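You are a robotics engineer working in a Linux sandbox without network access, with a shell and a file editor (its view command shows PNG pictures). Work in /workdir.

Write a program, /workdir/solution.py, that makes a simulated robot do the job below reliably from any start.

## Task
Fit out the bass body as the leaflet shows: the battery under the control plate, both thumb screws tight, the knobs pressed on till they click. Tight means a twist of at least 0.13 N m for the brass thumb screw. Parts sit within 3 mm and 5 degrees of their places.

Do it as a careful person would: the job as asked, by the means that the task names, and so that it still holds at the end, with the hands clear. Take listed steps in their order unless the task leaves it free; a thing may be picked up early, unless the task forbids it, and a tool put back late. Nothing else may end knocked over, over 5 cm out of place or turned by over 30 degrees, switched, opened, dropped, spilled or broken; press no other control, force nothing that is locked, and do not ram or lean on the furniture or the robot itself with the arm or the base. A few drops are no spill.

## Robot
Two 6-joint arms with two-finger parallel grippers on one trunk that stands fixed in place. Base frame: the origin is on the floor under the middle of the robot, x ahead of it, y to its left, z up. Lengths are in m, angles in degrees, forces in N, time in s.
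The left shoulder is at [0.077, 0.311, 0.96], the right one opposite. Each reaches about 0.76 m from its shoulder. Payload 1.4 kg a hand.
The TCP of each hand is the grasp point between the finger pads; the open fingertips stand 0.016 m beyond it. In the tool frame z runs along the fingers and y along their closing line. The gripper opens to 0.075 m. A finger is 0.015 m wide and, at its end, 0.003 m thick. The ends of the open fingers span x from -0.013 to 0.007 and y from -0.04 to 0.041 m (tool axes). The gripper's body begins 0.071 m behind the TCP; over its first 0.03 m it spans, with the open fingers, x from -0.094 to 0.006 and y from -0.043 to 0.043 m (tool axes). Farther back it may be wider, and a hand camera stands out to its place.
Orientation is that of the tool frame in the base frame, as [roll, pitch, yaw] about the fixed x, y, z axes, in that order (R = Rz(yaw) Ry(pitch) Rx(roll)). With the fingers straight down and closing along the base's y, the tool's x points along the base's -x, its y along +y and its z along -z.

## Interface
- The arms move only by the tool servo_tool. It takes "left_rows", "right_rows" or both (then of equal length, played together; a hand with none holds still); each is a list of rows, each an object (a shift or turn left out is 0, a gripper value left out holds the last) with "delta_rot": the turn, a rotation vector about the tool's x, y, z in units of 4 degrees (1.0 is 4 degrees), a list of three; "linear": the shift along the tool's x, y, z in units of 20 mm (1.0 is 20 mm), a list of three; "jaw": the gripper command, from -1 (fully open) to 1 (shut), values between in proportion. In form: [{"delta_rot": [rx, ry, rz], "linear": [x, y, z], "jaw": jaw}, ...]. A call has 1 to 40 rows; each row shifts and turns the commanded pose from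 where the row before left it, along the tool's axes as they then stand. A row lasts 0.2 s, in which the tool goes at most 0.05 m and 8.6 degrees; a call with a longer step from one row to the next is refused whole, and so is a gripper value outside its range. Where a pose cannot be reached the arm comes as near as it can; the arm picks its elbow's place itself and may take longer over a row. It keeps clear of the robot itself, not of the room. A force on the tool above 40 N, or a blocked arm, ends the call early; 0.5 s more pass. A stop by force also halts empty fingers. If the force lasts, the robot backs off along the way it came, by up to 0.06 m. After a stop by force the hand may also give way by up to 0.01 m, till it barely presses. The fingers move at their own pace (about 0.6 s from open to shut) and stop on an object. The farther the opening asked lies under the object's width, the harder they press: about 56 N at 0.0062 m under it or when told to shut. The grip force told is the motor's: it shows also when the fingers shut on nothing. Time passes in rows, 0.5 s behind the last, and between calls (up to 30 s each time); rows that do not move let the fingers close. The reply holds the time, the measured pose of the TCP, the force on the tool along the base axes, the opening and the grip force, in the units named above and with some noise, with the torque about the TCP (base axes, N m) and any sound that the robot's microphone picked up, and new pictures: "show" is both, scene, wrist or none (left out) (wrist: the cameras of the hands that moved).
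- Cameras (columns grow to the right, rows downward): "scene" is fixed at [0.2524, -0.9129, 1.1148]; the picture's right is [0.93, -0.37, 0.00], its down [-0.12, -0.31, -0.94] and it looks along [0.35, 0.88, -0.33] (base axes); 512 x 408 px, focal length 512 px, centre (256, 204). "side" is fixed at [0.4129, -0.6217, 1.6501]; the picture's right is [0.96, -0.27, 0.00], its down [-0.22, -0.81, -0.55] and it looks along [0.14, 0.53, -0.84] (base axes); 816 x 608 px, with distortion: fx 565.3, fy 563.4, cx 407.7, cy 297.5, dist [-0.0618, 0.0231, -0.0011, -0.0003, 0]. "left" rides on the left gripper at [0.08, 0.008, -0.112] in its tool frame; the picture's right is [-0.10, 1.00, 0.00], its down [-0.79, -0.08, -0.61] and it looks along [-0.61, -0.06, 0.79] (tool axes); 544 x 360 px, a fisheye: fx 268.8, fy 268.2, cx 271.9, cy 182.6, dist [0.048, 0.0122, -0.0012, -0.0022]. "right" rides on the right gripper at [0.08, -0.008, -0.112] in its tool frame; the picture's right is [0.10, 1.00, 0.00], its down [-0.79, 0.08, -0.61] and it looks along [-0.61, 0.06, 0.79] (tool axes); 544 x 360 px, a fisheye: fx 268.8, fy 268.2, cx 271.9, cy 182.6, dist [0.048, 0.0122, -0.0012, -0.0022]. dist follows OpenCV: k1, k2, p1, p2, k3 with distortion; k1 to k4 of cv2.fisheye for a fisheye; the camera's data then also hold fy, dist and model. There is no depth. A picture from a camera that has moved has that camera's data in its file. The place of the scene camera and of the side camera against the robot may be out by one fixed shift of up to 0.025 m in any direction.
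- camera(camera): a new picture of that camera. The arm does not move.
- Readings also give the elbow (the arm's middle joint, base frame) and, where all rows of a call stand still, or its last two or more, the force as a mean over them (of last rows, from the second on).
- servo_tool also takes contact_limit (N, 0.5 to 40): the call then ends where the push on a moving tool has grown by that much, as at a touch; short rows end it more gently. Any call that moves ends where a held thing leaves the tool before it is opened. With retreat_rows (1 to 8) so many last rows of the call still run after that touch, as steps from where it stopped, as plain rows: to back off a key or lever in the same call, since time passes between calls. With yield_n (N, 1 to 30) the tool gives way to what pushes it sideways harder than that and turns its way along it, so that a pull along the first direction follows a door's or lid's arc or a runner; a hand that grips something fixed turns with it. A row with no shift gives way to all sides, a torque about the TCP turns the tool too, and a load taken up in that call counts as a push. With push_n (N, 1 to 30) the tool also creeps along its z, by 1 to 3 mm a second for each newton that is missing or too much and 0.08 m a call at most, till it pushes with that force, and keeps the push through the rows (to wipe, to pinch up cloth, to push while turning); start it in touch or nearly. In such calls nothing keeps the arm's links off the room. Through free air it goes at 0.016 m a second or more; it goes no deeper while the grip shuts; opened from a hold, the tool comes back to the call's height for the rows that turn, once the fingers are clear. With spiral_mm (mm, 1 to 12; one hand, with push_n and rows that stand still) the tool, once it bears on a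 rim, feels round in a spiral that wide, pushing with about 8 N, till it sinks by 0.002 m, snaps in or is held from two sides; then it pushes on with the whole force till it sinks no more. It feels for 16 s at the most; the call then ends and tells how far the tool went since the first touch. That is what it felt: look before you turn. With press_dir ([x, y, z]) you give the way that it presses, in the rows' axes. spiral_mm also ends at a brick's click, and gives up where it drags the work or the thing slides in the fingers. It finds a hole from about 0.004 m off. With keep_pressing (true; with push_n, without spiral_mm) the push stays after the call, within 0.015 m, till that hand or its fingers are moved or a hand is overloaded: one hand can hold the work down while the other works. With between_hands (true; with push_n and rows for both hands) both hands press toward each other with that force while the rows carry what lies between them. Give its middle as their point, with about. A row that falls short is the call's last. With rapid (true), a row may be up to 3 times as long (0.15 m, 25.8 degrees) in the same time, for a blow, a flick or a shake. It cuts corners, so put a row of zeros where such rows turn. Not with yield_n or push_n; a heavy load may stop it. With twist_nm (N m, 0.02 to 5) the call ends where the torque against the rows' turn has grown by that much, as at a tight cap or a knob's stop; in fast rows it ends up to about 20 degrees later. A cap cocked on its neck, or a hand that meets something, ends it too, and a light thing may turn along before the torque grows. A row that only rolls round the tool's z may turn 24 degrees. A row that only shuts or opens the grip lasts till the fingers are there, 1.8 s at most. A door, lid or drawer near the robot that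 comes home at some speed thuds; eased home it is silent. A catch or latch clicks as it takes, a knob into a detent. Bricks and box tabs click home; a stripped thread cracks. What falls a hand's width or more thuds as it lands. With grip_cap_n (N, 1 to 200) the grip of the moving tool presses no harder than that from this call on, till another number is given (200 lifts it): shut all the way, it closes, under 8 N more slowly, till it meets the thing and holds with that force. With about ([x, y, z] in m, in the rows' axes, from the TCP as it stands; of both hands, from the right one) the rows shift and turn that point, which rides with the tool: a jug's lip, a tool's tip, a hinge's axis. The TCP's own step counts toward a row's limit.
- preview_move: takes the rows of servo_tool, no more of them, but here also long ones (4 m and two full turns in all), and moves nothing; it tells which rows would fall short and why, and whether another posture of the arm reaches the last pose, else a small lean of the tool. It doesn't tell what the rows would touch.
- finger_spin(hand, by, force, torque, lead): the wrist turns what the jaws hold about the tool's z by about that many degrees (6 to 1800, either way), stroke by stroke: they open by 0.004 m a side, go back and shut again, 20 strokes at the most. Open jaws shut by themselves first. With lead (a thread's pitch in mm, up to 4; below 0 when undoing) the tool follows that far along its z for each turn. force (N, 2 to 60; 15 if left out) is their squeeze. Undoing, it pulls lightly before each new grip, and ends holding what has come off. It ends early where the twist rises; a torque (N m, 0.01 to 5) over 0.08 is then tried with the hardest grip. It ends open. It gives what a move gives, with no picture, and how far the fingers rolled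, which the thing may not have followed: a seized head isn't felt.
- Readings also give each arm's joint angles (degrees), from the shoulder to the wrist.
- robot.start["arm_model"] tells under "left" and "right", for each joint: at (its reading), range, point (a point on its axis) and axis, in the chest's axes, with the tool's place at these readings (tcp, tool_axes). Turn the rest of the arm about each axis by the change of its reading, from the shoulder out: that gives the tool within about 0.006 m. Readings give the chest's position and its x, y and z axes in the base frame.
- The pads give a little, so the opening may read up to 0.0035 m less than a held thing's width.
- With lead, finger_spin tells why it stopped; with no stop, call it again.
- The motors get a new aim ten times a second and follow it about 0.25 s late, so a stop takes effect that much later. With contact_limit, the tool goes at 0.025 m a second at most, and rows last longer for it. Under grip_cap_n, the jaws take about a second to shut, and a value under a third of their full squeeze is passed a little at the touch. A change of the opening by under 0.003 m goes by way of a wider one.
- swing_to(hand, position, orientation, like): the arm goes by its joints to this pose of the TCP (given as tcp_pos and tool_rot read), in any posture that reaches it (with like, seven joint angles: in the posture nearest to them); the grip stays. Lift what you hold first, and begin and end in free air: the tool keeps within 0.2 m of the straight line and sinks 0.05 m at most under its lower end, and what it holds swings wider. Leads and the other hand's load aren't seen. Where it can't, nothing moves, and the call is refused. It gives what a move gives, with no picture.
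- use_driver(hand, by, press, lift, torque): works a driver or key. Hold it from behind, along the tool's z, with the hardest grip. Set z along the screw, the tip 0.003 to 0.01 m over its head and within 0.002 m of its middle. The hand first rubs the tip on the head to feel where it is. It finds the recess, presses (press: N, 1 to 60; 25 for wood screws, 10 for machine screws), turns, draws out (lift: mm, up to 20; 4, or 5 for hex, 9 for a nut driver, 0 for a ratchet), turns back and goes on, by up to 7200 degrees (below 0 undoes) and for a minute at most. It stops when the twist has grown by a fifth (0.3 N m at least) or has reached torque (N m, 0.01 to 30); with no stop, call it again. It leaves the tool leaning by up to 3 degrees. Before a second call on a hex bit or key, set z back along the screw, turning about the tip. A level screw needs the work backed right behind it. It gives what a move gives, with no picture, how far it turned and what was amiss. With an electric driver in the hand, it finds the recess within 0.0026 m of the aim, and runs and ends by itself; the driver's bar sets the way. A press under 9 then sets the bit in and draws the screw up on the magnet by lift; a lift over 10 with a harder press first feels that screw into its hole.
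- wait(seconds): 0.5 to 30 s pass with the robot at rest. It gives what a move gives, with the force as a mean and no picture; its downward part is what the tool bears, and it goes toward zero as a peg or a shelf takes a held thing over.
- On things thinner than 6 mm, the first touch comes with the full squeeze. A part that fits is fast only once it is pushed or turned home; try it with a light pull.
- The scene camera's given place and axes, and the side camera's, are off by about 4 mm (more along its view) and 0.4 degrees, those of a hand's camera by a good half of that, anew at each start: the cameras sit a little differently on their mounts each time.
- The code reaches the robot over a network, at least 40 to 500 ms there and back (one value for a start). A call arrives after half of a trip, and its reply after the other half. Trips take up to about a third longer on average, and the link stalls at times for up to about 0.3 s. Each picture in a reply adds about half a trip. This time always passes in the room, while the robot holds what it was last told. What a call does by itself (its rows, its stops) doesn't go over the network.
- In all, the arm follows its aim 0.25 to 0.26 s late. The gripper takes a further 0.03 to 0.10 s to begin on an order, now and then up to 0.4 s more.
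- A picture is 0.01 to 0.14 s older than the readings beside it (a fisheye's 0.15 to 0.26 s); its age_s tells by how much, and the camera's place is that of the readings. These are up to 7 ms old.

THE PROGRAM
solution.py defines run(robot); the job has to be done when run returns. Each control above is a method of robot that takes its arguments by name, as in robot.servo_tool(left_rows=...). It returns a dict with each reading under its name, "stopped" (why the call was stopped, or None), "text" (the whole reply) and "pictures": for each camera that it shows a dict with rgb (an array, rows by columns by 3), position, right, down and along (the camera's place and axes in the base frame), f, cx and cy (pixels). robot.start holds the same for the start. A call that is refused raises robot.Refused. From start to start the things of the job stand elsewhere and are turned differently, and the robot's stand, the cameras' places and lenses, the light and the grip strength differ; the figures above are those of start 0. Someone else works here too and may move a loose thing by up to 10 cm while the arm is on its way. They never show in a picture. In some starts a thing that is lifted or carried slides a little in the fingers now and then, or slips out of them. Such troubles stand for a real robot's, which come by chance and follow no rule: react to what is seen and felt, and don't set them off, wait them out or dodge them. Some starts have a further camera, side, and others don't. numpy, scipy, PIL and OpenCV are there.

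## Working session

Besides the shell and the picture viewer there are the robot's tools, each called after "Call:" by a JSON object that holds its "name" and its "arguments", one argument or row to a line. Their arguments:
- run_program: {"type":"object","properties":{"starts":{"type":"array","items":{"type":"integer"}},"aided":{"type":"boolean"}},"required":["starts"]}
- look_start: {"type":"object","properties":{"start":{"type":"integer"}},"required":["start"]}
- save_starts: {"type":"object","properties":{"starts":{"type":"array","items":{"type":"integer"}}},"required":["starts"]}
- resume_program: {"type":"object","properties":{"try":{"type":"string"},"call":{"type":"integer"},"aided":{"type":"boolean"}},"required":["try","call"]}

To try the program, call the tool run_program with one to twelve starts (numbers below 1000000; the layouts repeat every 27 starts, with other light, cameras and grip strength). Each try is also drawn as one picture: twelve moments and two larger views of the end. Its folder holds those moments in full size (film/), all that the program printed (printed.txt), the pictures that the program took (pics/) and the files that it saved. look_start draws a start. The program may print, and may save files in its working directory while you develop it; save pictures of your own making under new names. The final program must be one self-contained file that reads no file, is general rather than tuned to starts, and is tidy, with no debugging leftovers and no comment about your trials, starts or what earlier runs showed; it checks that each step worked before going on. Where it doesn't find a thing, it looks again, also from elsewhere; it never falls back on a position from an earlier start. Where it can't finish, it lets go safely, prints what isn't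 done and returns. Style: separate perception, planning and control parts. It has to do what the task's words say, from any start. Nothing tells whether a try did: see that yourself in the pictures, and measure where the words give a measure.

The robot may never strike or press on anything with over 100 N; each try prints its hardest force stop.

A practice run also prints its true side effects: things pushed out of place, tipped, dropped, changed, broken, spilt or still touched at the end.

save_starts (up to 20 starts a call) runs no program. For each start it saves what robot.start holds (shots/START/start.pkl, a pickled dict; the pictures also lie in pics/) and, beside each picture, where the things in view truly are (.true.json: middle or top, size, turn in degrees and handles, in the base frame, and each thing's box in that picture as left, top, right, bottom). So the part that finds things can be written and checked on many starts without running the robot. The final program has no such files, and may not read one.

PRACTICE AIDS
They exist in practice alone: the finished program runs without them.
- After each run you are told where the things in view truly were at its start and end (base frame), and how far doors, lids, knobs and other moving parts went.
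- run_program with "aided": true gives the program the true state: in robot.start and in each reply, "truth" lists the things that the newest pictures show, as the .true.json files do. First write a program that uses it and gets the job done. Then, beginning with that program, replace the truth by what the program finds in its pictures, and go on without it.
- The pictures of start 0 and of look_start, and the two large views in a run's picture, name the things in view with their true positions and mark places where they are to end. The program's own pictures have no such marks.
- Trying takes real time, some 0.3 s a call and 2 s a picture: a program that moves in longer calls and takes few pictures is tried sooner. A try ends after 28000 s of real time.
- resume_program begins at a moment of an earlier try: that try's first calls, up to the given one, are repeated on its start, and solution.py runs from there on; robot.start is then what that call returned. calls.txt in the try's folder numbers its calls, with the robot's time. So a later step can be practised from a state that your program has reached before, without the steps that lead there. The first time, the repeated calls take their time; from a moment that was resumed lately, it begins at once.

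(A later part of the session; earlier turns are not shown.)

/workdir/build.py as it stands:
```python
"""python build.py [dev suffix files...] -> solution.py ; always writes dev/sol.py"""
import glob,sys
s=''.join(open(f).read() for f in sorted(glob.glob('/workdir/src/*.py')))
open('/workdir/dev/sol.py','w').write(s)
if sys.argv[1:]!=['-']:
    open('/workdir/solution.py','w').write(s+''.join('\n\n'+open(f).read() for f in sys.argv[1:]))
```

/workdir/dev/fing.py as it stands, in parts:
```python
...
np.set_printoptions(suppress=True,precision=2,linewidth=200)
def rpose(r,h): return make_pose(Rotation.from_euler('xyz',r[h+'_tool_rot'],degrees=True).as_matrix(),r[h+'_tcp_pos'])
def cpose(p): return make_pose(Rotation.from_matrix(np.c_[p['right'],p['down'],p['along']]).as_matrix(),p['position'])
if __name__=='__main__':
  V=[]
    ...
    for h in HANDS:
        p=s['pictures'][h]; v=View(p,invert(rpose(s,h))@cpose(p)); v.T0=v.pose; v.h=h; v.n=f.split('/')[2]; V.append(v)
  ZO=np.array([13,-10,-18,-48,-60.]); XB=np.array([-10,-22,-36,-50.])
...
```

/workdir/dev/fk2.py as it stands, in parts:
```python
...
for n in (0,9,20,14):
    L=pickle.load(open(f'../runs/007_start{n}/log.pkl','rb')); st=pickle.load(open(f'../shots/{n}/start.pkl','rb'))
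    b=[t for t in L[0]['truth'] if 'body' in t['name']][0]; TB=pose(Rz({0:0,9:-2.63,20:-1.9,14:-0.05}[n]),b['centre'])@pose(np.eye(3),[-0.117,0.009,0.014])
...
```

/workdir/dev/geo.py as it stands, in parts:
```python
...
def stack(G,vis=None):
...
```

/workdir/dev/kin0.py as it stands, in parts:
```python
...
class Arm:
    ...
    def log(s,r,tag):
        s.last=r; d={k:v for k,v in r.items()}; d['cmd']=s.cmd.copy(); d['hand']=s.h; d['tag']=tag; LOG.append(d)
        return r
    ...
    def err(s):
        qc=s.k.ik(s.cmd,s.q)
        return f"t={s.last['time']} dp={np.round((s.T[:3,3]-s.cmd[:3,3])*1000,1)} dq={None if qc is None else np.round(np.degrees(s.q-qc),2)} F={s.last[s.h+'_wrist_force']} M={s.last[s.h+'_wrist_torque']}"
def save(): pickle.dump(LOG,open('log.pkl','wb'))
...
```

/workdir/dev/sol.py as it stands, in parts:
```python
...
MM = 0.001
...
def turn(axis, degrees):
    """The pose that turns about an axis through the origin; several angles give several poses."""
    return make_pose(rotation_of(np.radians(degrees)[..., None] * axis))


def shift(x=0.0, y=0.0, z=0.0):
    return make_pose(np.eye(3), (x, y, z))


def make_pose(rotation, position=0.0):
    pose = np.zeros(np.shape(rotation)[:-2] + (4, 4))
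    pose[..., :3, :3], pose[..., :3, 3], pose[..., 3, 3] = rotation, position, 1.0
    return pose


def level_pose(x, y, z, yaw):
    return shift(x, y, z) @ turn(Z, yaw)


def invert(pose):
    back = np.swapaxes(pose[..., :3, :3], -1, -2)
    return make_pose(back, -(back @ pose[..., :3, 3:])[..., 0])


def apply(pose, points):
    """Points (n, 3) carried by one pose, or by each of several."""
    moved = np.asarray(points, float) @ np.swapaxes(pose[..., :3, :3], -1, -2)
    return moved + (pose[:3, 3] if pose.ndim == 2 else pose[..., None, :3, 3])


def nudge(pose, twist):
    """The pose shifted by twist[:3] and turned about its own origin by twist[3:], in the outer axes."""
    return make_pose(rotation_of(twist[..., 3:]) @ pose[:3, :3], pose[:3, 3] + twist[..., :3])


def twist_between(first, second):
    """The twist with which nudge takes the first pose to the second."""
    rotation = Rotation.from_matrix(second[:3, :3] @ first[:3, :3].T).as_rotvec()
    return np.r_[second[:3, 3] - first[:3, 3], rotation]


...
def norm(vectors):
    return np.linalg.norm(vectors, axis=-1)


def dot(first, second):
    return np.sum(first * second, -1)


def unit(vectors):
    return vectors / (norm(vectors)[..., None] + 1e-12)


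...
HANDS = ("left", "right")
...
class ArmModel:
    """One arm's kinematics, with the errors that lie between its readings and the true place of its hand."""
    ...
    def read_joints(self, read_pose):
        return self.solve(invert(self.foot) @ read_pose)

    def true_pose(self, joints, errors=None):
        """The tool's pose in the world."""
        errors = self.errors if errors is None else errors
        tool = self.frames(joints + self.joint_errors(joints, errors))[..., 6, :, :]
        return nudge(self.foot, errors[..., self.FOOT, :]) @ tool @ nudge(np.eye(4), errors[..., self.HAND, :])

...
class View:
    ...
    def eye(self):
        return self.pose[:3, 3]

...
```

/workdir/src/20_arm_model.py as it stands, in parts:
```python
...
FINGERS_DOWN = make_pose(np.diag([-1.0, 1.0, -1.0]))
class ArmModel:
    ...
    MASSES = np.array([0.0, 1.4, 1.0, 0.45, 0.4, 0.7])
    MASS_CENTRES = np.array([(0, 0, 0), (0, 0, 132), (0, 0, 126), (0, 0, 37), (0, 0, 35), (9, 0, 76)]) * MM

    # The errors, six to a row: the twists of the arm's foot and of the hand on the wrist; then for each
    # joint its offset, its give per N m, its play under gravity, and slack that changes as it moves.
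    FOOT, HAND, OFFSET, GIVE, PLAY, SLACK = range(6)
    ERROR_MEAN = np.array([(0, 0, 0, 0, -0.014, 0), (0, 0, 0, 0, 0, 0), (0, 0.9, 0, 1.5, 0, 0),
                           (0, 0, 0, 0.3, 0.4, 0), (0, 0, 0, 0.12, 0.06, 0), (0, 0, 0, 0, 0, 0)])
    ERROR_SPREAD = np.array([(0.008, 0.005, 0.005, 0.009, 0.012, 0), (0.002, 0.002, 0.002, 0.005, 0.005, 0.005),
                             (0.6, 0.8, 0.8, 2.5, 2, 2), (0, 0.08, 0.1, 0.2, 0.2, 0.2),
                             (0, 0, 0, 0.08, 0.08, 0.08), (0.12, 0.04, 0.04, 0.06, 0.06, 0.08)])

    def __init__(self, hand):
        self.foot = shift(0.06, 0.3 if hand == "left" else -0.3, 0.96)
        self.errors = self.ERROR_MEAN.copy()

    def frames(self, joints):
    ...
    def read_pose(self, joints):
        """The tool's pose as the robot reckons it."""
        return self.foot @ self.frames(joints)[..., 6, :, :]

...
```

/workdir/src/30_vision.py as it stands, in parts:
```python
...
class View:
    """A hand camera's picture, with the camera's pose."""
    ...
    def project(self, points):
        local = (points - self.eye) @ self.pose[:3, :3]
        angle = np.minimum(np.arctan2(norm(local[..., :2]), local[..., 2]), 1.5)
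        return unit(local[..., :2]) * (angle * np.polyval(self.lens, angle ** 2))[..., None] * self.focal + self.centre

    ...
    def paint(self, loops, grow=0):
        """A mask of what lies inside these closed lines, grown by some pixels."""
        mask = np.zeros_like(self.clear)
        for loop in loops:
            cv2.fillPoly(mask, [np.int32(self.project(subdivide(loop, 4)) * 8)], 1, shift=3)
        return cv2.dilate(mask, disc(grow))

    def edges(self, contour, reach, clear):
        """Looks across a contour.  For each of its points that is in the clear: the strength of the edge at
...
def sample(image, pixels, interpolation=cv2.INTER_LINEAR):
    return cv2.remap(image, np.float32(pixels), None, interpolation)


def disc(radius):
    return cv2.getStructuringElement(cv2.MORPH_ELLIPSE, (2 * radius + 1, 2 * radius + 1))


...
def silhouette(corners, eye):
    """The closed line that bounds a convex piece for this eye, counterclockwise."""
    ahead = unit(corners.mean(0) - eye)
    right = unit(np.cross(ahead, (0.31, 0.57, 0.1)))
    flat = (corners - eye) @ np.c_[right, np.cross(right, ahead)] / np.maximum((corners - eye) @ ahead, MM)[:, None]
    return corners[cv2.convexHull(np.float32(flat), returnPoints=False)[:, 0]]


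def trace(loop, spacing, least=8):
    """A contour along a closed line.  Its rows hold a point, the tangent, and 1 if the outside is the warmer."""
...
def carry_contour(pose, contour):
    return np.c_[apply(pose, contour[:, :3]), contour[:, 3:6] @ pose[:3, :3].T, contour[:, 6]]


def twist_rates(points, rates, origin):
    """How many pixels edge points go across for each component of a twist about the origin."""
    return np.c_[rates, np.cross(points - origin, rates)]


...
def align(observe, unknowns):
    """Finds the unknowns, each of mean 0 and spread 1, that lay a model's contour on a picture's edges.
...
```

```bash
cd /workdir && cat > src/15_shapes.py <<'E'


# ======================================================================================================
# The shapes of the things (the figures given to the makers of shapes are in millimetres)
# ======================================================================================================

TABLE, BODY_TOP = 0.720, 0.763


def oblong(length, width, z=0.0, x=0.0, y=0.0, radius=0.0):
    """A level rectangle with rounded corners, counterclockwise."""
    arc = np.radians(np.linspace(0, 90, 2 + int(min(radius, 6)))) if radius else np.zeros(1)
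    return MM * np.array([(x + sx * (length / 2 - radius) + radius * np.cos(angle),
                           y + sy * (width / 2 - radius) + radius * np.sin(angle), z)
                          for corner, (sx, sy) in enumerate(((1, 1), (-1, 1), (-1, -1), (1, -1)))
                          for angle in arc + corner * np.pi / 2])


def circle(diameter, z=0.0, x=0.0, y=0.0):
    angles = np.radians(np.arange(0, 360, 15 if diameter > 8 else 30))
    return MM * (np.c_[np.cos(angles), np.sin(angles), 0 * angles] * diameter / 2 + (x, y, z))


def block(length, width, low, high, x=0.0, y=0.0, radius=0.0):
    return np.vstack([oblong(length, width, z, x, y, radius) for z in (low, high)])


def cylinder(diameter, low, high, x=0.0, y=0.0):
    return np.vstack([circle(diameter, z, x, y) for z in (low, high)])


# The body's frame: on its top face in the middle of the long pocket, with x toward the neck.
BODY_OUTLINE = MM * np.array([(x, y, 0) for x, y in (
    (-134, 0), (-128, -90), (-105, -145), (-60, -163), (-10, -145), (40, -113), (85, -102), (140, -112), (195, -123),
    (240, -112), (243, -97), (190, -80), (172, -52), (190, -33), (226, -40), (240, 25), (258, 55), (340, 72),
    (368, 95), (340, 117), (270, 130), (200, 120), (130, 103), (90, 112), (30, 140), (-35, 152), (-85, 143),
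    (-125, 105))])
CAVITY_X, CAVITY_Y, SCREW_SPAN = -23.2, -84.7, 74.3
POCKETS = [oblong(21.1, 95.6), oblong(29.15, 56.3, 0, 92.65, 21.2), oblong(29.15, 56.3, 0, 125.5, -21.15)]
CAVITY = oblong(116, 39.5, 0, CAVITY_X, CAVITY_Y)
NECK_POCKET = oblong(52, 63, 0, 200, -0.5)
BRIDGE = oblong(61, 92, 0, -76.5, 0)

# A finger in the tool's frame, with y counted from its pad: the outer edge on the camera's side, the pad's
# far edge and the tip, as the hand's camera sees them.
FINGER_LINES = [MM * np.array(line) for line in (
    [(7.5, 2.6, 10.3), (7.5, 6.5, -12.7), (7.5, 9.6, -20.7), (7.5, 22.2, -50.7), (7.5, 22.5, -62.7)],
    [(-10, 0, 9.4), (-22, 0, -6.7), (-36, 0, -28.9)],
    [(7.5, 0.5, 12.7), (7.5, 1.9, 12.7)])]
FINGER = MM * np.array([(7.5, 0, 13), (7.5, 2.5, 13), (5, 0, 16), (5, 2.5, 16), (-7, 0, 16), (-7, 2.5, 16),
                        (7.5, 22.5, -51), (7.5, 22.5, -71), (7.5, 0, -71), (-65, 0, -71), (-65, 22.5, -71)])
FINGER_RAIL = block(68, 86, -85, -66, x=-26)


def both_fingers(points, gap):
    return [(points + gap / 2 * Y) * (1, side, 1) for side in (1, -1)]
E
cat > src/35_calibration.py <<'E'


# ======================================================================================================
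# Perception: the body, the trays, and the calibration of the arms against them
# ======================================================================================================

class Grid:
    """Square cells over the work area; rows go along y and columns along x."""

    def __init__(self, cell, low=(0.0, -0.8), high=(1.0, 0.8)):
        self.cell, self.low = cell, np.array(low)
        self.xy = np.stack(np.meshgrid(*(np.arange(a, b, cell) for a, b in zip(low, high))), -1)
        self.shape = self.xy.shape[:2]

    def at_height(self, height):
        return np.dstack([self.xy, np.broadcast_to(height, self.shape)])

    def fill(self, image, loop, value):
        return cv2.fillPoly(image, [np.int32((loop[:, :2] - self.low) / self.cell * 8)], value, shift=3)

    def mask(self, loops):
        image = np.zeros(self.shape, np.uint8)
        for loop in loops:
            self.fill(image, loop, 1)
        return image

    def look_up(self, image, points):
        cells = np.int32((points[..., :2] - self.low) / self.cell + 0.5)
        return image[np.clip(cells[..., 1], 0, self.shape[0] - 1), np.clip(cells[..., 0], 0, self.shape[1] - 1)]


def warmth(rgb):
    return (rgb[..., 0] - rgb[..., 2]) / (rgb[..., 0] + rgb[..., 2] + 15)


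def trace_sides(rectangle, spacing, inset):
    """A contour along a rectangle's sides, short of its corners, with the warmer colour outside."""
    contour = trace(rectangle, spacing) + np.eye(7)[6]
    return contour[norm(contour[:, None, :3] - rectangle).min(1) > inset]


class Fixture:
    """A large thing that stays where it is.  Its place is x, y and yaw."""

    height, place, found = TABLE, np.zeros(3), False
    PATTERN_GRID = Grid(0.004, (-0.26, -0.26), (0.261, 0.261))
    SEARCH_GRID = Grid(0.004, (-0.1, -0.8), (1.15, 0.8))

    @property
    def pose(self):
        return level_pose(*self.place[:2], self.height, self.place[2])

    def search(self, view):
        """The place at which the fixture's pattern best matches the picture, seen as from above."""
        pixels = view.project(self.SEARCH_GRID.at_height(self.height))
        feature = self.feature(sample(view.rgb, pixels)) * sample(view.clear, pixels, cv2.INTER_NEAREST)
        matches = []
        for yaw in self.yaws:
            pattern = cv2.GaussianBlur(np.float32(self.pattern(turn(Z, yaw))), (0, 0), 1)
            _, score, _, corner = cv2.minMaxLoc(cv2.matchTemplate(np.float32(feature), pattern, cv2.TM_CCORR))
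            matches.append((score, *(self.SEARCH_GRID.xy[corner[::-1]] - self.PATTERN_GRID.low), yaw))
        return max(matches)[1:]


class Body(Fixture):
    height, yaws = BODY_TOP, range(-180, 180, 4)
    RIMS = np.vstack([trace_sides(rim, 0.004, 0.003) for rim in POCKETS + [CAVITY]])

    def contour(self, eye):
        return self.RIMS

    def feature(self, rgb):
        return np.clip((warmth(rgb) - 0.35) * 8, -1, 1)

    def pattern(self, pose):
        whole = self.PATTERN_GRID.mask([apply(pose, BODY_OUTLINE)])
        holes = self.PATTERN_GRID.mask([apply(pose, rim) for rim in POCKETS + [CAVITY, BRIDGE]])
        return cv2.erode(whole, disc(6)) - 3.0 * holes - 0.7 * (cv2.dilate(whole, disc(6)) - whole)


class Tray(Fixture):
    yaws = range(-90, 90, 3)
    FELT, RIM = 0.005, 0.011

    def __init__(self, length, width):
        self.inside, self.outside = oblong(length - 7, width - 7), oblong(length + 7, width + 7)
        self.middle = trace_sides(oblong(length, width), 0.009, 0.012)

    def contour(self, eye):
        """The inner and outer edge of the moulded rim; which line of it shows depends on the side it is seen from."""
        points, tangents = self.middle[:, :3], self.middle[:, 3:6]
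        outward = np.cross(tangents, Z)
        slope = (dot(eye - points, outward) / eye[2])[:, None]
        grazed = unit(outward - slope * Z)
        inner = np.where(slope > 0, 9.86 * Z - 1.14 * grazed, 5.06 * Z - 2.65 * grazed) - 1.96 * outward
        outer = np.where(slope > 0, 7.45 * Z + 1.19 * grazed, 9.86 * Z + 1.14 * grazed) + 1.96 * outward
        return np.c_[np.r_[points + MM * inner, points + MM * outer], np.r_[tangents, -tangents], np.ones(2 * len(points))]

    def feature(self, rgb):
        ridge = cv2.morphologyEx(rgb[..., 0] - rgb[..., 2], cv2.MORPH_TOPHAT, disc(3))
        return np.clip(ridge / (rgb[..., 0] + 25) * 8, 0, 1)

    def pattern(self, pose):
        rim = self.PATTERN_GRID.mask([apply(pose, self.outside)]) - self.PATTERN_GRID.mask([apply(pose, self.inside)])
        return rim - cv2.GaussianBlur(np.float32(rim), (0, 0), 3)


class Calibration:
    """A Kalman filter over both arms' errors and the places of the fixtures."""

    def __init__(self, models, fixtures):
        self.models, self.fixtures = models, fixtures
        size = ArmModel.ERROR_MEAN.size
        self.state = np.r_[np.tile(ArmModel.ERROR_MEAN.ravel(), len(models)), np.zeros(3 * len(fixtures))]
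        self.root = np.diag(np.r_[np.tile(ArmModel.ERROR_SPREAD.ravel(), len(models)), np.zeros(3 * len(fixtures))])
        self.span = {hand: slice(size * n, size * (n + 1)) for n, hand in enumerate(models)}
        self.span.update({fixture: slice(2 * size + 3 * n, 2 * size + 3 * n + 3) for n, fixture in enumerate(fixtures)})
        for hand, model in models.items():
            model.errors = self.state[self.span[hand]].reshape(-1, 6)
        for fixture in fixtures:
            fixture.place = self.state[self.span[fixture]]

    def loosen(self, owner, spread):
        noise = np.zeros((len(self.state), np.size(spread)))
        noise[self.span[owner]] = np.diag(np.ravel(spread))
        self.root = np.linalg.qr(np.c_[self.root, noise].T, mode="r").T

    def note_travel(self, hand, degrees):
        """Forgets the slack of the joints that have moved."""
        keep = np.ones_like(ArmModel.ERROR_MEAN)
        keep[ArmModel.SLACK] = 0.9 * np.exp(-np.abs(degrees) / (1, 10, 10, 10, 10, 10))
        self.state[self.span[hand]] *= keep.ravel()
        self.root[self.span[hand]] *= keep.reshape(-1, 1)
        self.loosen(hand, np.sqrt(1 - keep ** 2) * ArmModel.ERROR_SPREAD + 0.01 * ArmModel.ERROR_SPREAD)

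    def camera_rates(self, hand, joints, mount):
        """The camera's twist for a unit of each entry of the state."""
        model, rates = self.models[hand], np.zeros((6, len(self.state)))
        pose = model.true_pose(joints) @ mount
        varied = model.true_pose(joints, model.errors + 1e-5 * np.eye(model.errors.size).reshape(-1, 6, 6)) @ mount
        rates[:, self.span[hand]] = np.transpose([twist_between(pose, other) for other in varied]) / 1e-5
        return rates

    def anchor(self, fixture, view, camera_rates):
        """Puts a fixture where the picture shows it: unsure by as much as the camera's pose, and a little more."""
        fixture.place[:] = fixture.search(view)
        ray = fixture.pose[:3, 3] - view.eye
        moves = camera_rates[:3] + np.cross(camera_rates[3:].T, ray).T
        level = moves[:2] - np.outer(ray[:2] / ray[2], moves[2])
        self.root[self.span[fixture]] = np.r_[level, np.degrees(camera_rates[5:])] @ self.root
        self.loosen(fixture, (0.005, 0.005, 2.5))

    def update(self, view, hand, joints, mount, contours, newcomer=None):
        """Corrects the state and the view's pose by one picture.

        contours maps each fixture to what gives its contour and to the mask of where it may be seen.  Returned is,
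        for each, how many of its points were in view and how many of them on an edge.  A newcomer is first searched
        for; if the picture then doesn't bear it out, all stays as it was."""
        before = self.state.copy(), self.root.copy(), view.pose
        camera_rates = self.camera_rates(hand, joints, mount)
        if newcomer:
            self.anchor(newcomer, view, camera_rates)
        start, counts = self.state.copy(), {}

        def settle(values):
            self.state[:] = start + self.root @ values
            view.pose = self.models[hand].true_pose(joints) @ mount

        def observe(values, reach):
            settle(values)
            profiles, all_rates = [], []
            for fixture, (contour_for, clear) in contours.items():
                contour = carry_contour(fixture.pose, contour_for(apply(invert(fixture.pose), view.eye)))
                seen, strength, rates = view.edges(contour, reach, clear)
                rows = -twist_rates(contour[seen, :3], rates, view.eye) @ camera_rates
                own = twist_rates(contour[seen, :3], rates, fixture.pose[:3, 3])
                rows[:, self.span[fixture]] = own[:, (0, 1, 5)] * (1, 1, np.radians(1))
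                counts[fixture] = len(rows)
                profiles.append(strength)
                all_rates.append(rows @ self.root)
            return np.vstack(profiles), np.vstack(all_rates)

        values, root, on_edge = align(observe, len(self.state))
        settle(values)
        self.root = self.root @ root
        shares = np.split(on_edge, np.cumsum(list(counts.values())))
        support = {fixture: (len(share), share.sum()) for fixture, share in zip(counts, shares)}
        if newcomer:
            in_view, agreeing = support[newcomer]
            newcomer.found = agreeing > max(0.65 * in_view, 0.52 * len(newcomer.contour(Z)))
            if not newcomer.found:
                self.state[:], self.root, view.pose = before
        return support


def measure_mount(view, gap):
    """The camera's pose in the tool's frame, from the fingers in a picture whose view has the nominal one."""
    contour = np.array([np.r_[a + share * (b - a), unit(b - a), 0] for line in FINGER_LINES
                        for side in both_fingers(line, gap) for a, b in zip(side, side[1:])
                        for share in (0.1, 0.3, 0.5, 0.7, 0.9)])
    nominal, spread = view.pose, np.array([0.0022, 0.0018, 0.0022, 0.003, 0.003, 0.003])

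    def observe(values, reach):
        view.pose = nudge(nominal, values * spread)
        seen, strength, rates = view.edges(contour, reach, view.clear)
        return strength, -twist_rates(contour[seen, :3], rates, view.eye) * spread

    return nudge(nominal, align(observe, 6)[0] * spread)
E
python build.py - && cd dev && cat > tcal.py <<'E'
from fing import *; import sys,time
BA={(n,i):T for n,i,h,T,C in pickle.load(open('ba.pkl','rb'))}
def go(run,n,verbose=True):
    L=pickle.load(open(f'../runs/{run}_start{n}/log.pkl','rb')); s=pickle.load(open(f'../shots/{n}/start.pkl','rb'))
    M={h:ArmModel(h) for h in HANDS}; F=[Body(),Tray(268.4,166.8),Tray(309.1,187)]; cal=Calibration(M,F)
    mounts={h:measure_mount(View(s['pictures'][h],invert(rpose(s,h))@cpose(s['pictures'][h])),.075) for h in HANDS}
    out=[];last={h:np.zeros(6) for h in HANDS};known=set()
    for i,l in enumerate(L):
        h=l['hand']; q=M[h].read_joints(rpose(l,h)); cal.note_travel(h,q-last[h]); last[h]=q
        if l['tag']=='touch':
            T=M[h].true_pose(q); print('touch',h,(T[2,3]-BODY_TOP).round(4),(l['cmd'][2,3]-l[h+'_tcp_pos'][2]).round(4),T[2,:2],l[h+'_wrist_force']); continue
        if not l.get('pictures') or l['tag']=='jaw': continue
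        t=time.time(); T=M[h].true_pose(q); v=View(l['pictures'][h],T@mounts[h]); P0=v.pose
        v.clear&=1-v.paint([silhouette(apply(T,p),v.eye) for p in both_fingers(FINGER,l[h+'_finger_gap'])+[FINGER_RAIL]],3)
        con=lambda new:{f:(f.contour,v.clear) for f in F if f.found or f is new}
        sup=None
        for f in F:
            if not f.found and (F[0].found or f is F[0]):
                r=cal.update(v,h,q,mounts[h],con(f),f)
                if verbose: print('  try',F.index(f),r[f],f.found,f.place)
                if f.found: sup=r
        if sup is None and F[0].found: sup=cal.update(v,h,q,mounts[h],con(None))
        tip=lambda P:apply(P,[0,-.03,.14])
        e=(tip(invert(F[0].pose)@v.pose)-tip(BA[n,i]))*1000 if (n,i) in BA else ''
        if verbose: print(i,h[0],'inn',(tip(v.pose)-tip(P0))*1000,' '.join('%d/%d'%x[::-1] for x in (sup or {}).values()),e,round(time.time()-t,2))
        v.q=q;v.h=h;v.i=i;v.truth=l.get('truth');v.tag=l['tag'];v.sup=sum(x[1] for x in (sup or {}).values());v.rel=invert(F[0].pose)@v.pose;out.append(v)
    for h in HANDS: print(h,M[h].errors[:2].ravel()*1000,M[h].errors[2:5].ravel())
    print([f.place*[1000,1000,1] for f in F])
    return out,cal,F,M,mounts
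if __name__=='__main__': go('007',int(sys.argv[1]))
E
python tcal.py 0
```

```text
  try 0 (93, np.int64(27)) False [0. 0. 0.]
2 l inn [0. 0. 0.]   0.18
  try 0 (128, np.int64(108)) True [0.47 0.04 0.43]
  try 1 (128, np.int64(9)) False [0. 0. 0.]
  try 2 (177, np.int64(22)) False [0. 0. 0.]
3 l inn [-3.45  0.03 -5.53] 108/128 [ 2.41  1.91 -1.94] 0.39
  try 1 (167, np.int64(33)) False [0. 0. 0.]
  try 2 (175, np.int64(33)) False [0. 0. 0.]
4 l inn [-2.62  3.99  6.1 ] 144/165 [-0.15 -0.14 -0.01] 0.25
  try 1 (97, np.int64(71)) False [0. 0. 0.]
  try 2 (171, np.int64(23)) False [0. 0. 0.]
5 l inn [-3.68  0.01 -1.78] 110/147  0.25
  try 1 (145, np.int64(143)) True [ 0.53  0.33 -0.4 ]
  try 2 (155, np.int64(91)) False [0. 0. 0.]
6 l inn [-1.    1.77  1.94] 0/0 143/145  0.24
  try 2 (81, np.int64(54)) False [0. 0. 0.]
7 l inn [-0.43 -1.34  0.19] 44/68 53/66  0.14
  try 2 (189, np.int64(107)) False [0. 0. 0.]
8 l inn [-0.94 -0.58  1.06] 111/142 38/44  0.15
  try 2 (181, np.int64(60)) False [0. 0. 0.]
9 l inn [-0.35 -0.65  0.31] 145/147 78/105 [ 0.21  0.25 -0.66] 0.14
  try 2 (164, np.int64(31)) False [0. 0. 0.]
10 l inn [-0.82  0.12 -1.41] 131/146 28/29 [ 0.06 -0.29 -0.39] 0.14
  try 2 (198, np.int64(65)) False [0. 0. 0.]
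11 l inn [-1.05  0.53 -0.53] 0/0 108/172  0.15
  try 2 (142, np.int64(82)) False [0. 0. 0.]
12 l inn [-0.16 -0.    0.14] 0/0 129/167  0.15
  try 2 (171, np.int64(77)) False [0. 0. 0.]
13 l inn [1.04 0.55 0.67] 156/160 98/147 [ 0.82 -0.44 -1.42] 0.16
  try 2 (159, np.int64(63)) False [0. 0. 0.]
14 l inn [ 0.51 -0.74 -0.01] 145/149 112/138 [ 0.2   0.45 -0.52] 0.16
  try 2 (156, np.int64(39)) False [0. 0. 0.]
15 l inn [ 0.86 -0.65 -0.5 ] 41/57 39/41  0.15
  try 2 (173, np.int64(62)) False [0. 0. 0.]
16 l inn [-0.1   0.72 -0.  ] 20/71 85/156  0.15
  try 2 (200, np.int64(36)) False [0. 0. 0.]
17 l inn [-0.53 -0.01 -0.39] 133/168 0/0 [0.2  2.19 1.16] 0.15
  try 2 (132, np.int64(83)) False [0. 0. 0.]
18 l inn [-0.45 -1.15  0.94] 6/6 132/135  0.16
  try 2 (125, np.int64(76)) False [0. 0. 0.]
19 l inn [-0.48 -0.01  0.07] 0/0 100/101  0.14
  try 2 (149, np.int64(65)) False [0. 0. 0.]
20 l inn [0.39 0.4  0.  ] 76/121 81/141  0.15
  try 2 (91, np.int64(85)) False [0. 0. 0.]
21 l inn [-0.01  1.76 -0.08] 115/132 89/89 [-0.37 -0.79  0.02] 0.15
  try 2 (181, np.int64(79)) False [0. 0. 0.]
22 l inn [0.94 0.27 0.06] 81/129 121/159  0.16
  try 2 (72, np.int64(64)) False [0. 0. 0.]
23 l inn [-0.08  0.53 -0.09] 99/173 64/66  0.14
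  try 2 (168, np.int64(90)) False [0. 0. 0.]
24 l inn [-0.21  1.3   0.31] 18/19 145/148  0.15
  try 2 (118, np.int64(53)) False [0. 0. 0.]
25 l inn [-0.99  0.58 -0.42] 84/134 79/108  0.14
  try 2 (161, np.int64(88)) False [0. 0. 0.]
26 l inn [0.38 2.02 0.32] 125/189 109/141  0.15
  try 2 (171, np.int64(76)) False [0. 0. 0.]
27 l inn [ 0.06 -0.57 -0.2 ] 71/73 118/140 [ 0.18 -0.25 -0.34] 0.14
  try 2 (81, np.int64(66)) False [0. 0. 0.]
28 l inn [ 0.14 -0.54 -0.6 ] 110/131 71/77 [-0.19 -0.49  0.63] 0.15
  try 2 (82, np.int64(77)) False [0. 0. 0.]
29 l inn [ 0.29 -0.52 -0.05] 34/37 79/98  0.14
  try 2 (162, np.int64(52)) False [0. 0. 0.]
30 l inn [-0.83 -0.3  -0.45] 121/130 44/80 [ 0.02 -1.08 -0.52] 0.14
  try 2 (84, np.int64(67)) False [0. 0. 0.]
31 l inn [ 0.33 -0.91  0.03] 72/75 66/74  0.14
  try 2 (176, np.int64(41)) False [0. 0. 0.]
32 l inn [-0.15 -0.24 -0.09] 122/126 1/1 [-0.05  1.28 -0.22] 0.14
  try 2 (154, np.int64(50)) False [0. 0. 0.]
33 l inn [-0.31 -1.4   0.07] 89/97 17/18 [-0.02  0.39 -1.52] 0.14
touch left 0.0398 -0.0033 [0.04 0.03] [-0.3, 0.8, 0.8]
touch left 0.0366 -0.0031 [0.04 0.03] [0.3, -0.1, 0.8]
touch left 0.0335 -0.003 [0.04 0.03] [-4.3, 1.1, 1.0]
touch left 0.0311 -0.0036 [0.04 0.03] [-0.9, 1.1, 0.6]
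touch left 0.0279 -0.0034 [0.04 0.03] [-1.1, 0.2, 0.9]
touch left 0.0238 -0.0023 [0.04 0.03] [1.7, -0.4, 0.5]
touch left 0.0212 -0.0027 [0.04 0.03] [0.8, 0.4, 0.9]
touch left 0.0177 -0.0022 [0.04 0.03] [-6.6, 2.4, 2.6]
touch left 0.0167 -0.0042 [0.04 0.03] [-2.8, 1.6, 3.1]
touch left 0.0164 -0.0069 [0.04 0.03] [-4.0, 1.8, 3.3]
touch left 0.0163 -0.0098 [0.04 0.03] [-1.7, 0.9, 3.7]
touch left 0.0163 -0.0128 [0.04 0.03] [0.1, 0.4, 5.1]
touch left 0.0161 -0.0156 [0.04 0.03] [-2.6, 1.0, 6.3]
touch left 0.0158 -0.0183 [0.04 0.03] [-2.2, 1.0, 7.4]
touch left 0.0162 -0.0157 [0.04 0.03] [0.8, 0.2, 6.1]
touch left 0.0164 -0.0129 [0.04 0.03] [0.9, 0.3, 6.2]
touch left 0.0167 -0.0102 [0.04 0.03] [0.5, -0.5, 3.6]
touch left 0.0167 -0.0072 [0.04 0.03] [1.0, 0.1, 4.4]
touch left 0.017 -0.0045 [0.04 0.03] [1.0, -0.3, 1.5]
touch left 0.0173 -0.0018 [0.04 0.03] [-0.4, 0.4, 0.8]
touch left 0.0178 0.0007 [0.04 0.03] [0.5, -0.5, -0.2]
touch left 0.0192 0.0024 [0.05 0.03] [-1.5, 0.3, -0.3]
touch left 0.0197 0.005 [0.06 0.03] [0.6, -1.2, -0.9]
touch left 0.0232 0.0045 [0.06 0.03] [0.5, 0.5, -2.6]
  try 2 (134, np.int64(16)) False [0. 0. 0.]
64 r inn [ 1.01 -0.82  6.  ] 108/118 73/132 [-0.01  0.08  0.74] 0.15
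  try 2 (71, np.int64(49)) False [0. 0. 0.]
65 r inn [0.01 0.71 1.51] 161/166 59/115 [-0.27  0.63  0.79] 0.14
  try 2 (163, np.int64(42)) False [0. 0. 0.]
66 r inn [-1.38  0.87  0.2 ] 160/163 76/110 [-0.62 -0.58  2.24] 0.15
  try 2 (108, np.int64(82)) False [0. 0. 0.]
67 r inn [0.33 1.61 1.19] 10/10 0/0  0.13
  try 2 (116, np.int64(90)) False [0. 0. 0.]
68 r inn [ 0.16 -1.95 -0.83] 143/143 32/90 [-1.12  0.93  1.51] 0.15
  try 2 (84, np.int64(62)) False [0. 0. 0.]
69 r inn [-1.01  1.29  0.29] 129/132 53/123  0.14
  try 2 (131, np.int64(107)) True [ 0.54 -0.25  0.23]
70 r inn [0.4  1.8  0.47] 131/138 0/0 107/131 [ 0.26  2.02 -0.19] 0.15
71 r inn [ 0.77  0.62 -1.98] 4/4 60/96 153/167  0.03
72 r inn [ 1.13 -0.64 -1.13] 147/149 84/122 25/72 [-0.54  0.25  1.25] 0.03
73 r inn [ 0.51 -0.92  0.11] 154/159 52/116 40/89 [-0.08  0.28  0.63] 0.03
74 r inn [ 0.04  0.34 -1.06] 0/0 0/0 99/120  0.03
75 r inn [ 0.69 -1.21 -0.77] 0/0 0/0 132/174  0.03
76 r inn [ 0.2  -0.71 -0.06] 184/185 31/49 86/86 [-0.63  1.    0.42] 0.03
77 r inn [ 0.29 -0.14  0.01] 151/151 96/125 9/12 [-1.08  0.19  1.18] 0.03
78 r inn [-0.47  0.39  0.16] 133/140 48/112 76/98  0.03
79 r inn [-1.22  0.94  0.17] 137/139 0/0 118/165 [0.53 0.17 0.09] 0.03
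80 r inn [ 0.18  0.09 -0.32] 145/146 0/0 61/74 [-0.07  0.11  0.23] 0.03
81 r inn [ 0.46 -0.61  0.33] 189/189 78/130 103/147 [ 0.38  1.69 -1.15] 0.03
82 r inn [ 0.08 -0.86  0.03] 111/132 48/96 76/102  0.03
83 r inn [-0.21 -0.46  0.25] 139/164 32/74 68/114  0.03
84 r inn [ 0.18 -0.95 -1.09] 25/25 0/0 94/167  0.03
85 r inn [ 0.43 -0.09 -0.09] 123/124 138/172 93/102 [ 1.08 -0.36 -0.91] 0.03
86 r inn [-0.84 -0.01  0.16] 67/70 43/44 68/119 [ 0.74  0.65 -1.  ] 0.03
87 r inn [-0.   -0.51  0.32] 58/70 9/14 125/174  0.03
88 r inn [ 0.19 -0.75 -0.49] 0/0 0/0 58/91  0.03
89 r inn [ 0.43 -1.    0.36] 117/127 63/139 123/165  0.03
90 r inn [ 0.22 -1.1  -0.01] 72/73 0/0 144/188 [0.24 0.15 0.31] 0.03
91 r inn [-0.18  1.78 -0.58] 0/0 0/0 51/102  0.03
92 r inn [ 0.26  1.3  -0.11] 0/0 0/0 116/145  0.03
93 r inn [ 1.05 -1.04  0.28] 174/176 74/145 16/79 [0.05 0.27 0.33] 0.04
94 r inn [-1.17  1.17  0.36] 142/165 62/114 38/53 [-0.89  1.81  0.87] 0.03
95 r inn [ 1.06 -0.12  0.21] 173/176 85/130 61/125 [ 0.26  0.06 -0.31] 0.04
touch right 0.0356 -0.0013 [-0.02 -0.01] [-1.4, -0.4, -0.2]
touch right 0.0333 -0.002 [-0.02 -0.01] [0.4, 0.1, 1.9]
touch right 0.0309 -0.0026 [-0.02 -0.01] [0.0, 0.1, 1.3]
touch right 0.0278 -0.0025 [-0.02 -0.01] [-1.4, -0.8, 1.0]
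touch right 0.0253 -0.003 [-0.02 -0.01] [0.5, 0.6, 0.6]
touch right 0.0227 -0.0034 [-0.02 -0.01] [0.4, 0.0, 0.7]
touch right 0.02 -0.0037 [-0.02 -0.01] [0.4, -0.4, 0.8]
touch right 0.0165 -0.0032 [-0.02 -0.01] [0.6, 0.5, 1.2]
touch right 0.0161 -0.0058 [-0.02 -0.01] [-1.5, -0.3, 2.5]
touch right 0.016 -0.0087 [-0.02 -0.01] [0.4, -0.3, 4.3]
touch right 0.0161 -0.0118 [-0.02 -0.01] [-1.3, 0.4, 4.4]
touch right 0.016 -0.0147 [-0.02 -0.01] [-0.9, -0.5, 6.2]
touch right 0.0158 -0.0175 [-0.02 -0.01] [-1.6, -0.6, 6.6]
touch right 0.0157 -0.0204 [-0.02 -0.01] [-1.2, -1.3, 7.4]
touch right 0.016 -0.0177 [-0.02 -0.01] [-1.1, 0.4, 6.3]
touch right 0.0161 -0.0148 [-0.02 -0.01] [-2.0, -0.5, 5.4]
touch right 0.0164 -0.0121 [-0.02 -0.01] [1.0, 1.3, 5.0]
touch right 0.0166 -0.0093 [-0.02 -0.01] [-0.4, 0.2, 3.1]
touch right 0.0166 -0.0063 [-0.02 -0.01] [2.0, 1.3, 2.3]
touch right 0.0167 -0.0034 [-0.02 -0.01] [-1.1, 0.5, 1.3]
touch right 0.0168 -0.0005 [-0.02 -0.01] [-1.0, -0.9, 0.1]
touch right 0.0183 0.0009 [-0.02 -0.01] [-4.8, -3.2, -0.3]
touch right 0.0189 0.0034 [-0.02 -0.01] [1.5, 0.3, -1.2]
touch right 0.0226 0.0027 [-0.01 -0.01] [7.9, 5.1, -1.6]
left [  7.68   1.57  -2.71  -6.48 -21.16   0.     0.84   0.44   0.01   0.87  -1.18  -0.33] [ 0.08  0.48  0.43  3.72 -0.59  0.27  0.    0.04 -0.07  0.34  0.66  0.02  0.    0.    0.    0.12  0.02  0.06]
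right [ -7.52  -1.77  -0.2    0.71 -32.57   0.     0.39   0.44   0.23  -1.9    0.43  -0.33] [ 0.1   0.83  0.6  -0.45 -0.11 -0.48  0.    0.05 -0.07  0.38  0.77 -0.02  0.    0.    0.    0.11  0.11 -0.08]
[array([478.15,  50.27,   0.07]), array([537.74, 332.55,  -0.34]), array([ 543.21, -249.27,    0.05])]
```

```bash
cd /workdir && sed -i 's/(0.002, 0.002, 0.002, 0.005, 0.005, 0.005)/(0.001, 0.001, 0.001, 0.004, 0.004, 0.004)/' src/20_arm_model.py && cat > dev/e1.py <<'E'
import pickle
LOG=[]
def rpose(r,h): return make_pose(Rotation.from_euler('xyz',r[h+'_tool_rot'],degrees=True).as_matrix(),r[h+'_tcp_pos'])
class A:
    def __init__(s,robot,h):
        s.r=robot;s.h=h;s.m=ArmModel(h);s.last=robot.start;s.lag=np.array([[-.2,-.35,-.3,-.25,-.25,-.25],[.2,.35,.3,.25,.25,.25]])
        s.sync()
    def sync(s):
        T=rpose(s.last,s.h); s.aim=s.q
        s.last=s.r.swing_to(hand=s.h,position=s.last[s.h+'_tcp_pos'],orientation=s.last[s.h+'_tool_rot'])
    @property
    def q(s): return s.m.read_joints(rpose(s.last,s.h))
    def play(s,path,tag,goal=None,**kw):
        P=s.m.read_pose(np.vstack([s.aim,path])); D=invert(P[:-1])@P[1:]; q0=s.q
        rows=[{'linear':list(d[:3,3]/.02),'delta_rot':list(Rotation.from_matrix(d[:3,:3]).as_rotvec(degrees=True)/4)} for d in D]
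        s.last=s.r.servo_tool(**{s.h+'_rows':rows},**kw); s.aim=path[-1].copy()
        LOG.append(dict(s.last,hand=s.h,tag=tag,aim=s.aim,q=s.q,q0=q0,goal=goal,lag=s.lag.copy()))
    def far(s,T):
        q=s.m.read_joints(T); n=30; u=.5-.5*np.cos(np.pi*np.arange(1,n+1)/n)
        s.play(s.aim+np.r_[u,1,1][:,None]*(q-s.aim),'far')
    def fine(s,goal,tag,n=2,still=1,**kw):
        q0=s.q; e=goal-q0; j=np.arange(6); up=(e>0).astype(int); act=np.abs(e)>[.015,.02,.03,.05,.05,.08]
        lag=np.where(act,s.lag[up,j],s.aim-goal)
        u=np.r_[.5-.5*np.cos(np.pi*np.arange(1,n+1)/n),[1]*still]
        s.play(q0+u[:,None]*e+lag,tag,goal,**kw)
        s.lag[up[act],j[act]]+=.8*(s.aim-s.q-lag)[act]
def run(robot):
    b=[t for t in robot.start['truth'] if 'body' in t['name']][0]; O=np.array(b['centre'])+[-.117,.009,.014]
    rng=np.random.default_rng(1)
    for h,tilt in(('right',30),('left',20)):
        a=A(robot,h); home=rpose(a.last,h)
        P=O+[.05,-.03,.07]; az=np.degrees(np.arctan2(P[1]-a.m.foot[1,3],P[0]-.06))
        T=shift(*P)@turn(Z,az)@turn(Y,-tilt)@FINGERS_DOWN
        a.far(T)
        for k in range(8):
            g=a.m.read_joints(shift(*rng.normal(0,.0015,3))@T)
            for i in range(4): a.fine(g,'fine%d'%i,still=1+k%2*2)
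            a.fine(a.m.read_joints(shift(0,0,-.02)@a.m.read_pose(g)),'down',n=6)
            a.fine(g,'up',n=6)
        a.play(np.tile(a.aim,(15,1)),'creep');a.play(np.tile(a.aim,(15,1)),'creep')
        g=a.q
        for x in (.6,.5,.4,.3,.2,.1,-.1,0,.1,.2,.3,.5):
            a.fine(g+x*np.array([1,0,0,0,2,3]),'bl0');a.fine(g+x*np.array([1,0,0,0,2,3]),'bl',still=3,show='wrist')
        a.far(home)
    pickle.dump(LOG,open('log.pkl','wb'))
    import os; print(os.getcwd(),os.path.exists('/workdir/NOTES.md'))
E
python build.py dev/e1.py
```

```text
(no output)
```

Call:
{"name": "run_program", "arguments": {
  "starts": [9,14,20],
  "aided": true
}}

```text
start 9: the program ran to its end; ended at 267 s after 154 calls; force stops 0; side effects: none; picture: runs/008_start9/film.png
truly, at the start (base frame, m): sunburst bass body middle [0.511, -0.058, 0.749], turned -3.0 degrees; long black pickup middle [0.51, 0.195, 0.737], turned 0.0 degrees; short cream pickup middle [0.66, 0.222, 0.732], turned -111.0 degrees; short cream pickup middle [0.255, 0.241, 0.732], turned 44.0 degrees; brass saddle middle [0.42, 0.249, 0.732], turned -3.0 degrees; brass saddle middle [0.3, 0.327, 0.727], turned 104.0 degrees; brass saddle middle [0.24, 0.166, 0.727], turned -86.0 degrees; brass saddle middle [0.363, 0.367, 0.727], turned 9.0 degrees; rosewood thumb rest middle [0.628, -0.336, 0.728], turned 62.0 degrees; blue block battery middle [0.483, -0.302, 0.733], turned -90.0 degrees; control plate middle [0.563, -0.347, 0.742], turned -90.0 degrees; brass thumb screw middle [0.238, -0.302, 0.73], turned -101.0 degrees; brass thumb screw middle [0.302, -0.465, 0.73], turned -165.0 degrees; black control knob middle [0.274, -0.259, 0.729], turned 91.0 degrees; black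 control knob middle [0.464, -0.42, 0.734], turned 66.0 degrees; black control knob middle [0.372, -0.507, 0.729], turned 82.0 degrees
truly, at the end (base frame, m): sunburst bass body middle [0.511, -0.058, 0.749], turned -3.0 degrees; long black pickup middle [0.51, 0.195, 0.737], turned 0.0 degrees; short cream pickup middle [0.66, 0.222, 0.732], turned -111.0 degrees; short cream pickup middle [0.255, 0.241, 0.732], turned 44.0 degrees; brass saddle middle [0.42, 0.249, 0.732], turned -3.0 degrees; brass saddle middle [0.3, 0.327, 0.727], turned 104.0 degrees; brass saddle middle [0.24, 0.166, 0.727], turned -86.0 degrees; brass saddle middle [0.363, 0.367, 0.727], turned 9.0 degrees; rosewood thumb rest middle [0.628, -0.336, 0.728], turned 62.0 degrees; blue block battery middle [0.483, -0.302, 0.733], turned -90.0 degrees; control plate middle [0.563, -0.347, 0.742], turned -90.0 degrees; brass thumb screw middle [0.238, -0.302, 0.73], turned -101.0 degrees; brass thumb screw middle [0.302, -0.465, 0.73], turned -165.0 degrees; black control knob middle [0.274, -0.259, 0.729], turned 91.0 degrees; black control knob middle [0.464, -0.42, 0.734], turned 66.0 degrees; black control knob middle [0.372, -0.507, 0.729], turned 82.0 degrees
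/workdir/runs/008_start9 True

start 14: the program crashed; ended at 143 s after 82 calls; force stops 0; side effects: none; picture: runs/008_start14/film.png
truly, at the start (base frame, m): sunburst bass body middle [0.553, -0.105, 0.749], turned 0.0 degrees; long black pickup middle [0.7, 0.13, 0.732], turned 22.0 degrees; short cream pickup middle [0.304, 0.158, 0.732], turned -77.0 degrees; short cream pickup middle [0.588, 0.145, 0.737], turned 144.0 degrees; brass saddle middle [0.297, 0.094, 0.727], turned 162.0 degrees; brass saddle middle [0.501, 0.165, 0.732], turned -37.0 degrees; brass saddle middle [0.485, 0.321, 0.727], turned -154.0 degrees; brass saddle middle [0.298, 0.215, 0.727], turned -22.0 degrees; rosewood thumb rest middle [0.67, -0.479, 0.728], turned -77.0 degrees; blue block battery middle [0.523, -0.461, 0.733], turned 177.0 degrees; control plate middle [0.53, -0.351, 0.741], turned 29.0 degrees; brass thumb screw middle [0.298, -0.416, 0.73], turned 179.0 degrees; brass thumb screw middle [0.334, -0.295, 0.73], turned 126.0 degrees; black control knob middle [0.474, -0.471, 0.734], turned 92.0 degrees; black control knob middle [0.374, -0.365, 0.734], turned -118.0 degrees; black control knob middle [0.366, -0.53, 0.729], turned 68.0 degrees
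truly, at the end (base frame, m): sunburst bass body middle [0.553, -0.105, 0.749], turned 0.0 degrees; long black pickup middle [0.7, 0.13, 0.732], turned 22.0 degrees; short cream pickup middle [0.304, 0.158, 0.732], turned -77.0 degrees; short cream pickup middle [0.588, 0.145, 0.737], turned 144.0 degrees; brass saddle middle [0.297, 0.094, 0.727], turned 162.0 degrees; brass saddle middle [0.501, 0.165, 0.732], turned -37.0 degrees; brass saddle middle [0.485, 0.321, 0.727], turned -154.0 degrees; brass saddle middle [0.298, 0.215, 0.727], turned -22.0 degrees; rosewood thumb rest middle [0.67, -0.479, 0.728], turned -77.0 degrees; blue block battery middle [0.523, -0.461, 0.733], turned 177.0 degrees; control plate middle [0.53, -0.351, 0.741], turned 29.0 degrees; brass thumb screw middle [0.298, -0.416, 0.73], turned 179.0 degrees; brass thumb screw middle [0.334, -0.295, 0.73], turned 126.0 degrees; black control knob middle [0.474, -0.471, 0.734], turned 92.0 degrees; black control knob middle [0.374, -0.365, 0.734], turned -118.0 degrees; black control knob middle [0.366, -0.53, 0.729], turned 68.0 degrees
Traceback (most recent call last):
  File "solution.py", line 646, in run
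    for i in range(4): a.fine(g,'fine%d'%i,still=1+k%2*2)
                       ~~~~~~^^^^^^^^^^^^^^^^^^^^^^^^^^^^
  File "solution.py", line 634, in fine
    s.play(q0+u[:,None]*e+lag,tag,goal,**kw)
    ~~~~~~^^^^^^^^^^^^^^^^^^^^^^^^^^^^^^^^^^
  File "solution.py", line 625, in play
    s.last=s.r.servo_tool(**{s.h+'_rows':rows},**kw); s.aim=path[-1].copy()
           ~~~~~~~~~~~~~~^^^^^^^^^^^^^^^^^^^^^^^^^^^
Refused: row 2 steps farther than a row can; nothing moved

start 20: the program crashed; ended at 22 s after 19 calls; force stops 0; side effects: none; picture: runs/008_start20/film.png
truly, at the start (base frame, m): sunburst bass body middle [0.456, 0.088, 0.749], turned -2.0 degrees; long black pickup middle [0.41, 0.412, 0.737], turned 5.0 degrees; short cream pickup middle [0.304, 0.359, 0.737], turned -60.0 degrees; short cream pickup middle [0.664, 0.34, 0.732], turned -47.0 degrees; brass saddle middle [0.46, 0.362, 0.732], turned -123.0 degrees; brass saddle middle [0.206, 0.377, 0.727], turned 7.0 degrees; brass saddle middle [0.505, 0.449, 0.732], turned -91.0 degrees; brass saddle middle [0.269, 0.496, 0.727], turned -135.0 degrees; rosewood thumb rest middle [0.6, -0.108, 0.728], turned 4.0 degrees; blue block battery middle [0.496, -0.35, 0.728], turned -179.0 degrees; control plate middle [0.578, -0.244, 0.735], turned 85.0 degrees; brass thumb screw middle [0.409, -0.15, 0.735], turned 149.0 degrees; brass thumb screw middle [0.283, -0.344, 0.73], turned 38.0 degrees; black control knob middle [0.423, -0.363, 0.729], turned -41.0 degrees; black control knob middle [0.185, -0.208, 0.729], turned 151.0 degrees; black control knob middle [0.356, -0.134, 0.734], turned 127.0 degrees
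truly, at the end (base frame, m): sunburst bass body middle [0.456, 0.088, 0.749], turned -2.0 degrees; long black pickup middle [0.41, 0.412, 0.737], turned 5.0 degrees; short cream pickup middle [0.304, 0.359, 0.737], turned -60.0 degrees; short cream pickup middle [0.664, 0.34, 0.732], turned -47.0 degrees; brass saddle middle [0.46, 0.362, 0.732], turned -123.0 degrees; brass saddle middle [0.206, 0.377, 0.727], turned 7.0 degrees; brass saddle middle [0.505, 0.449, 0.732], turned -91.0 degrees; brass saddle middle [0.269, 0.496, 0.727], turned -135.0 degrees; rosewood thumb rest middle [0.6, -0.108, 0.728], turned 4.0 degrees; blue block battery middle [0.496, -0.35, 0.728], turned -179.0 degrees; control plate middle [0.578, -0.244, 0.735], turned 85.0 degrees; brass thumb screw middle [0.409, -0.15, 0.735], turned 149.0 degrees; brass thumb screw middle [0.283, -0.344, 0.73], turned 38.0 degrees; black control knob middle [0.423, -0.363, 0.729], turned -41.0 degrees; black control knob middle [0.185, -0.208, 0.729], turned 151.0 degrees; black control knob middle [0.356, -0.134, 0.734], turned 127.0 degrees
Traceback (most recent call last):
  File "solution.py", line 647, in run
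    a.fine(a.m.read_joints(shift(0,0,-.02)@a.m.read_pose(g)),'down',n=6)
    ~~~~~~^^^^^^^^^^^^^^^^^^^^^^^^^^^^^^^^^^^^^^^^^^^^^^^^^^^^^^^^^^^^^^
  File "solution.py", line 634, in fine
    s.play(q0+u[:,None]*e+lag,tag,goal,**kw)
    ~~~~~~^^^^^^^^^^^^^^^^^^^^^^^^^^^^^^^^^^
  File "solution.py", line 625, in play
    s.last=s.r.servo_tool(**{s.h+'_rows':rows},**kw); s.aim=path[-1].copy()
           ~~~~~~~~~~~~~~^^^^^^^^^^^^^^^^^^^^^^^^^^^
Refused: row 1 steps farther than a row can; nothing moved
```

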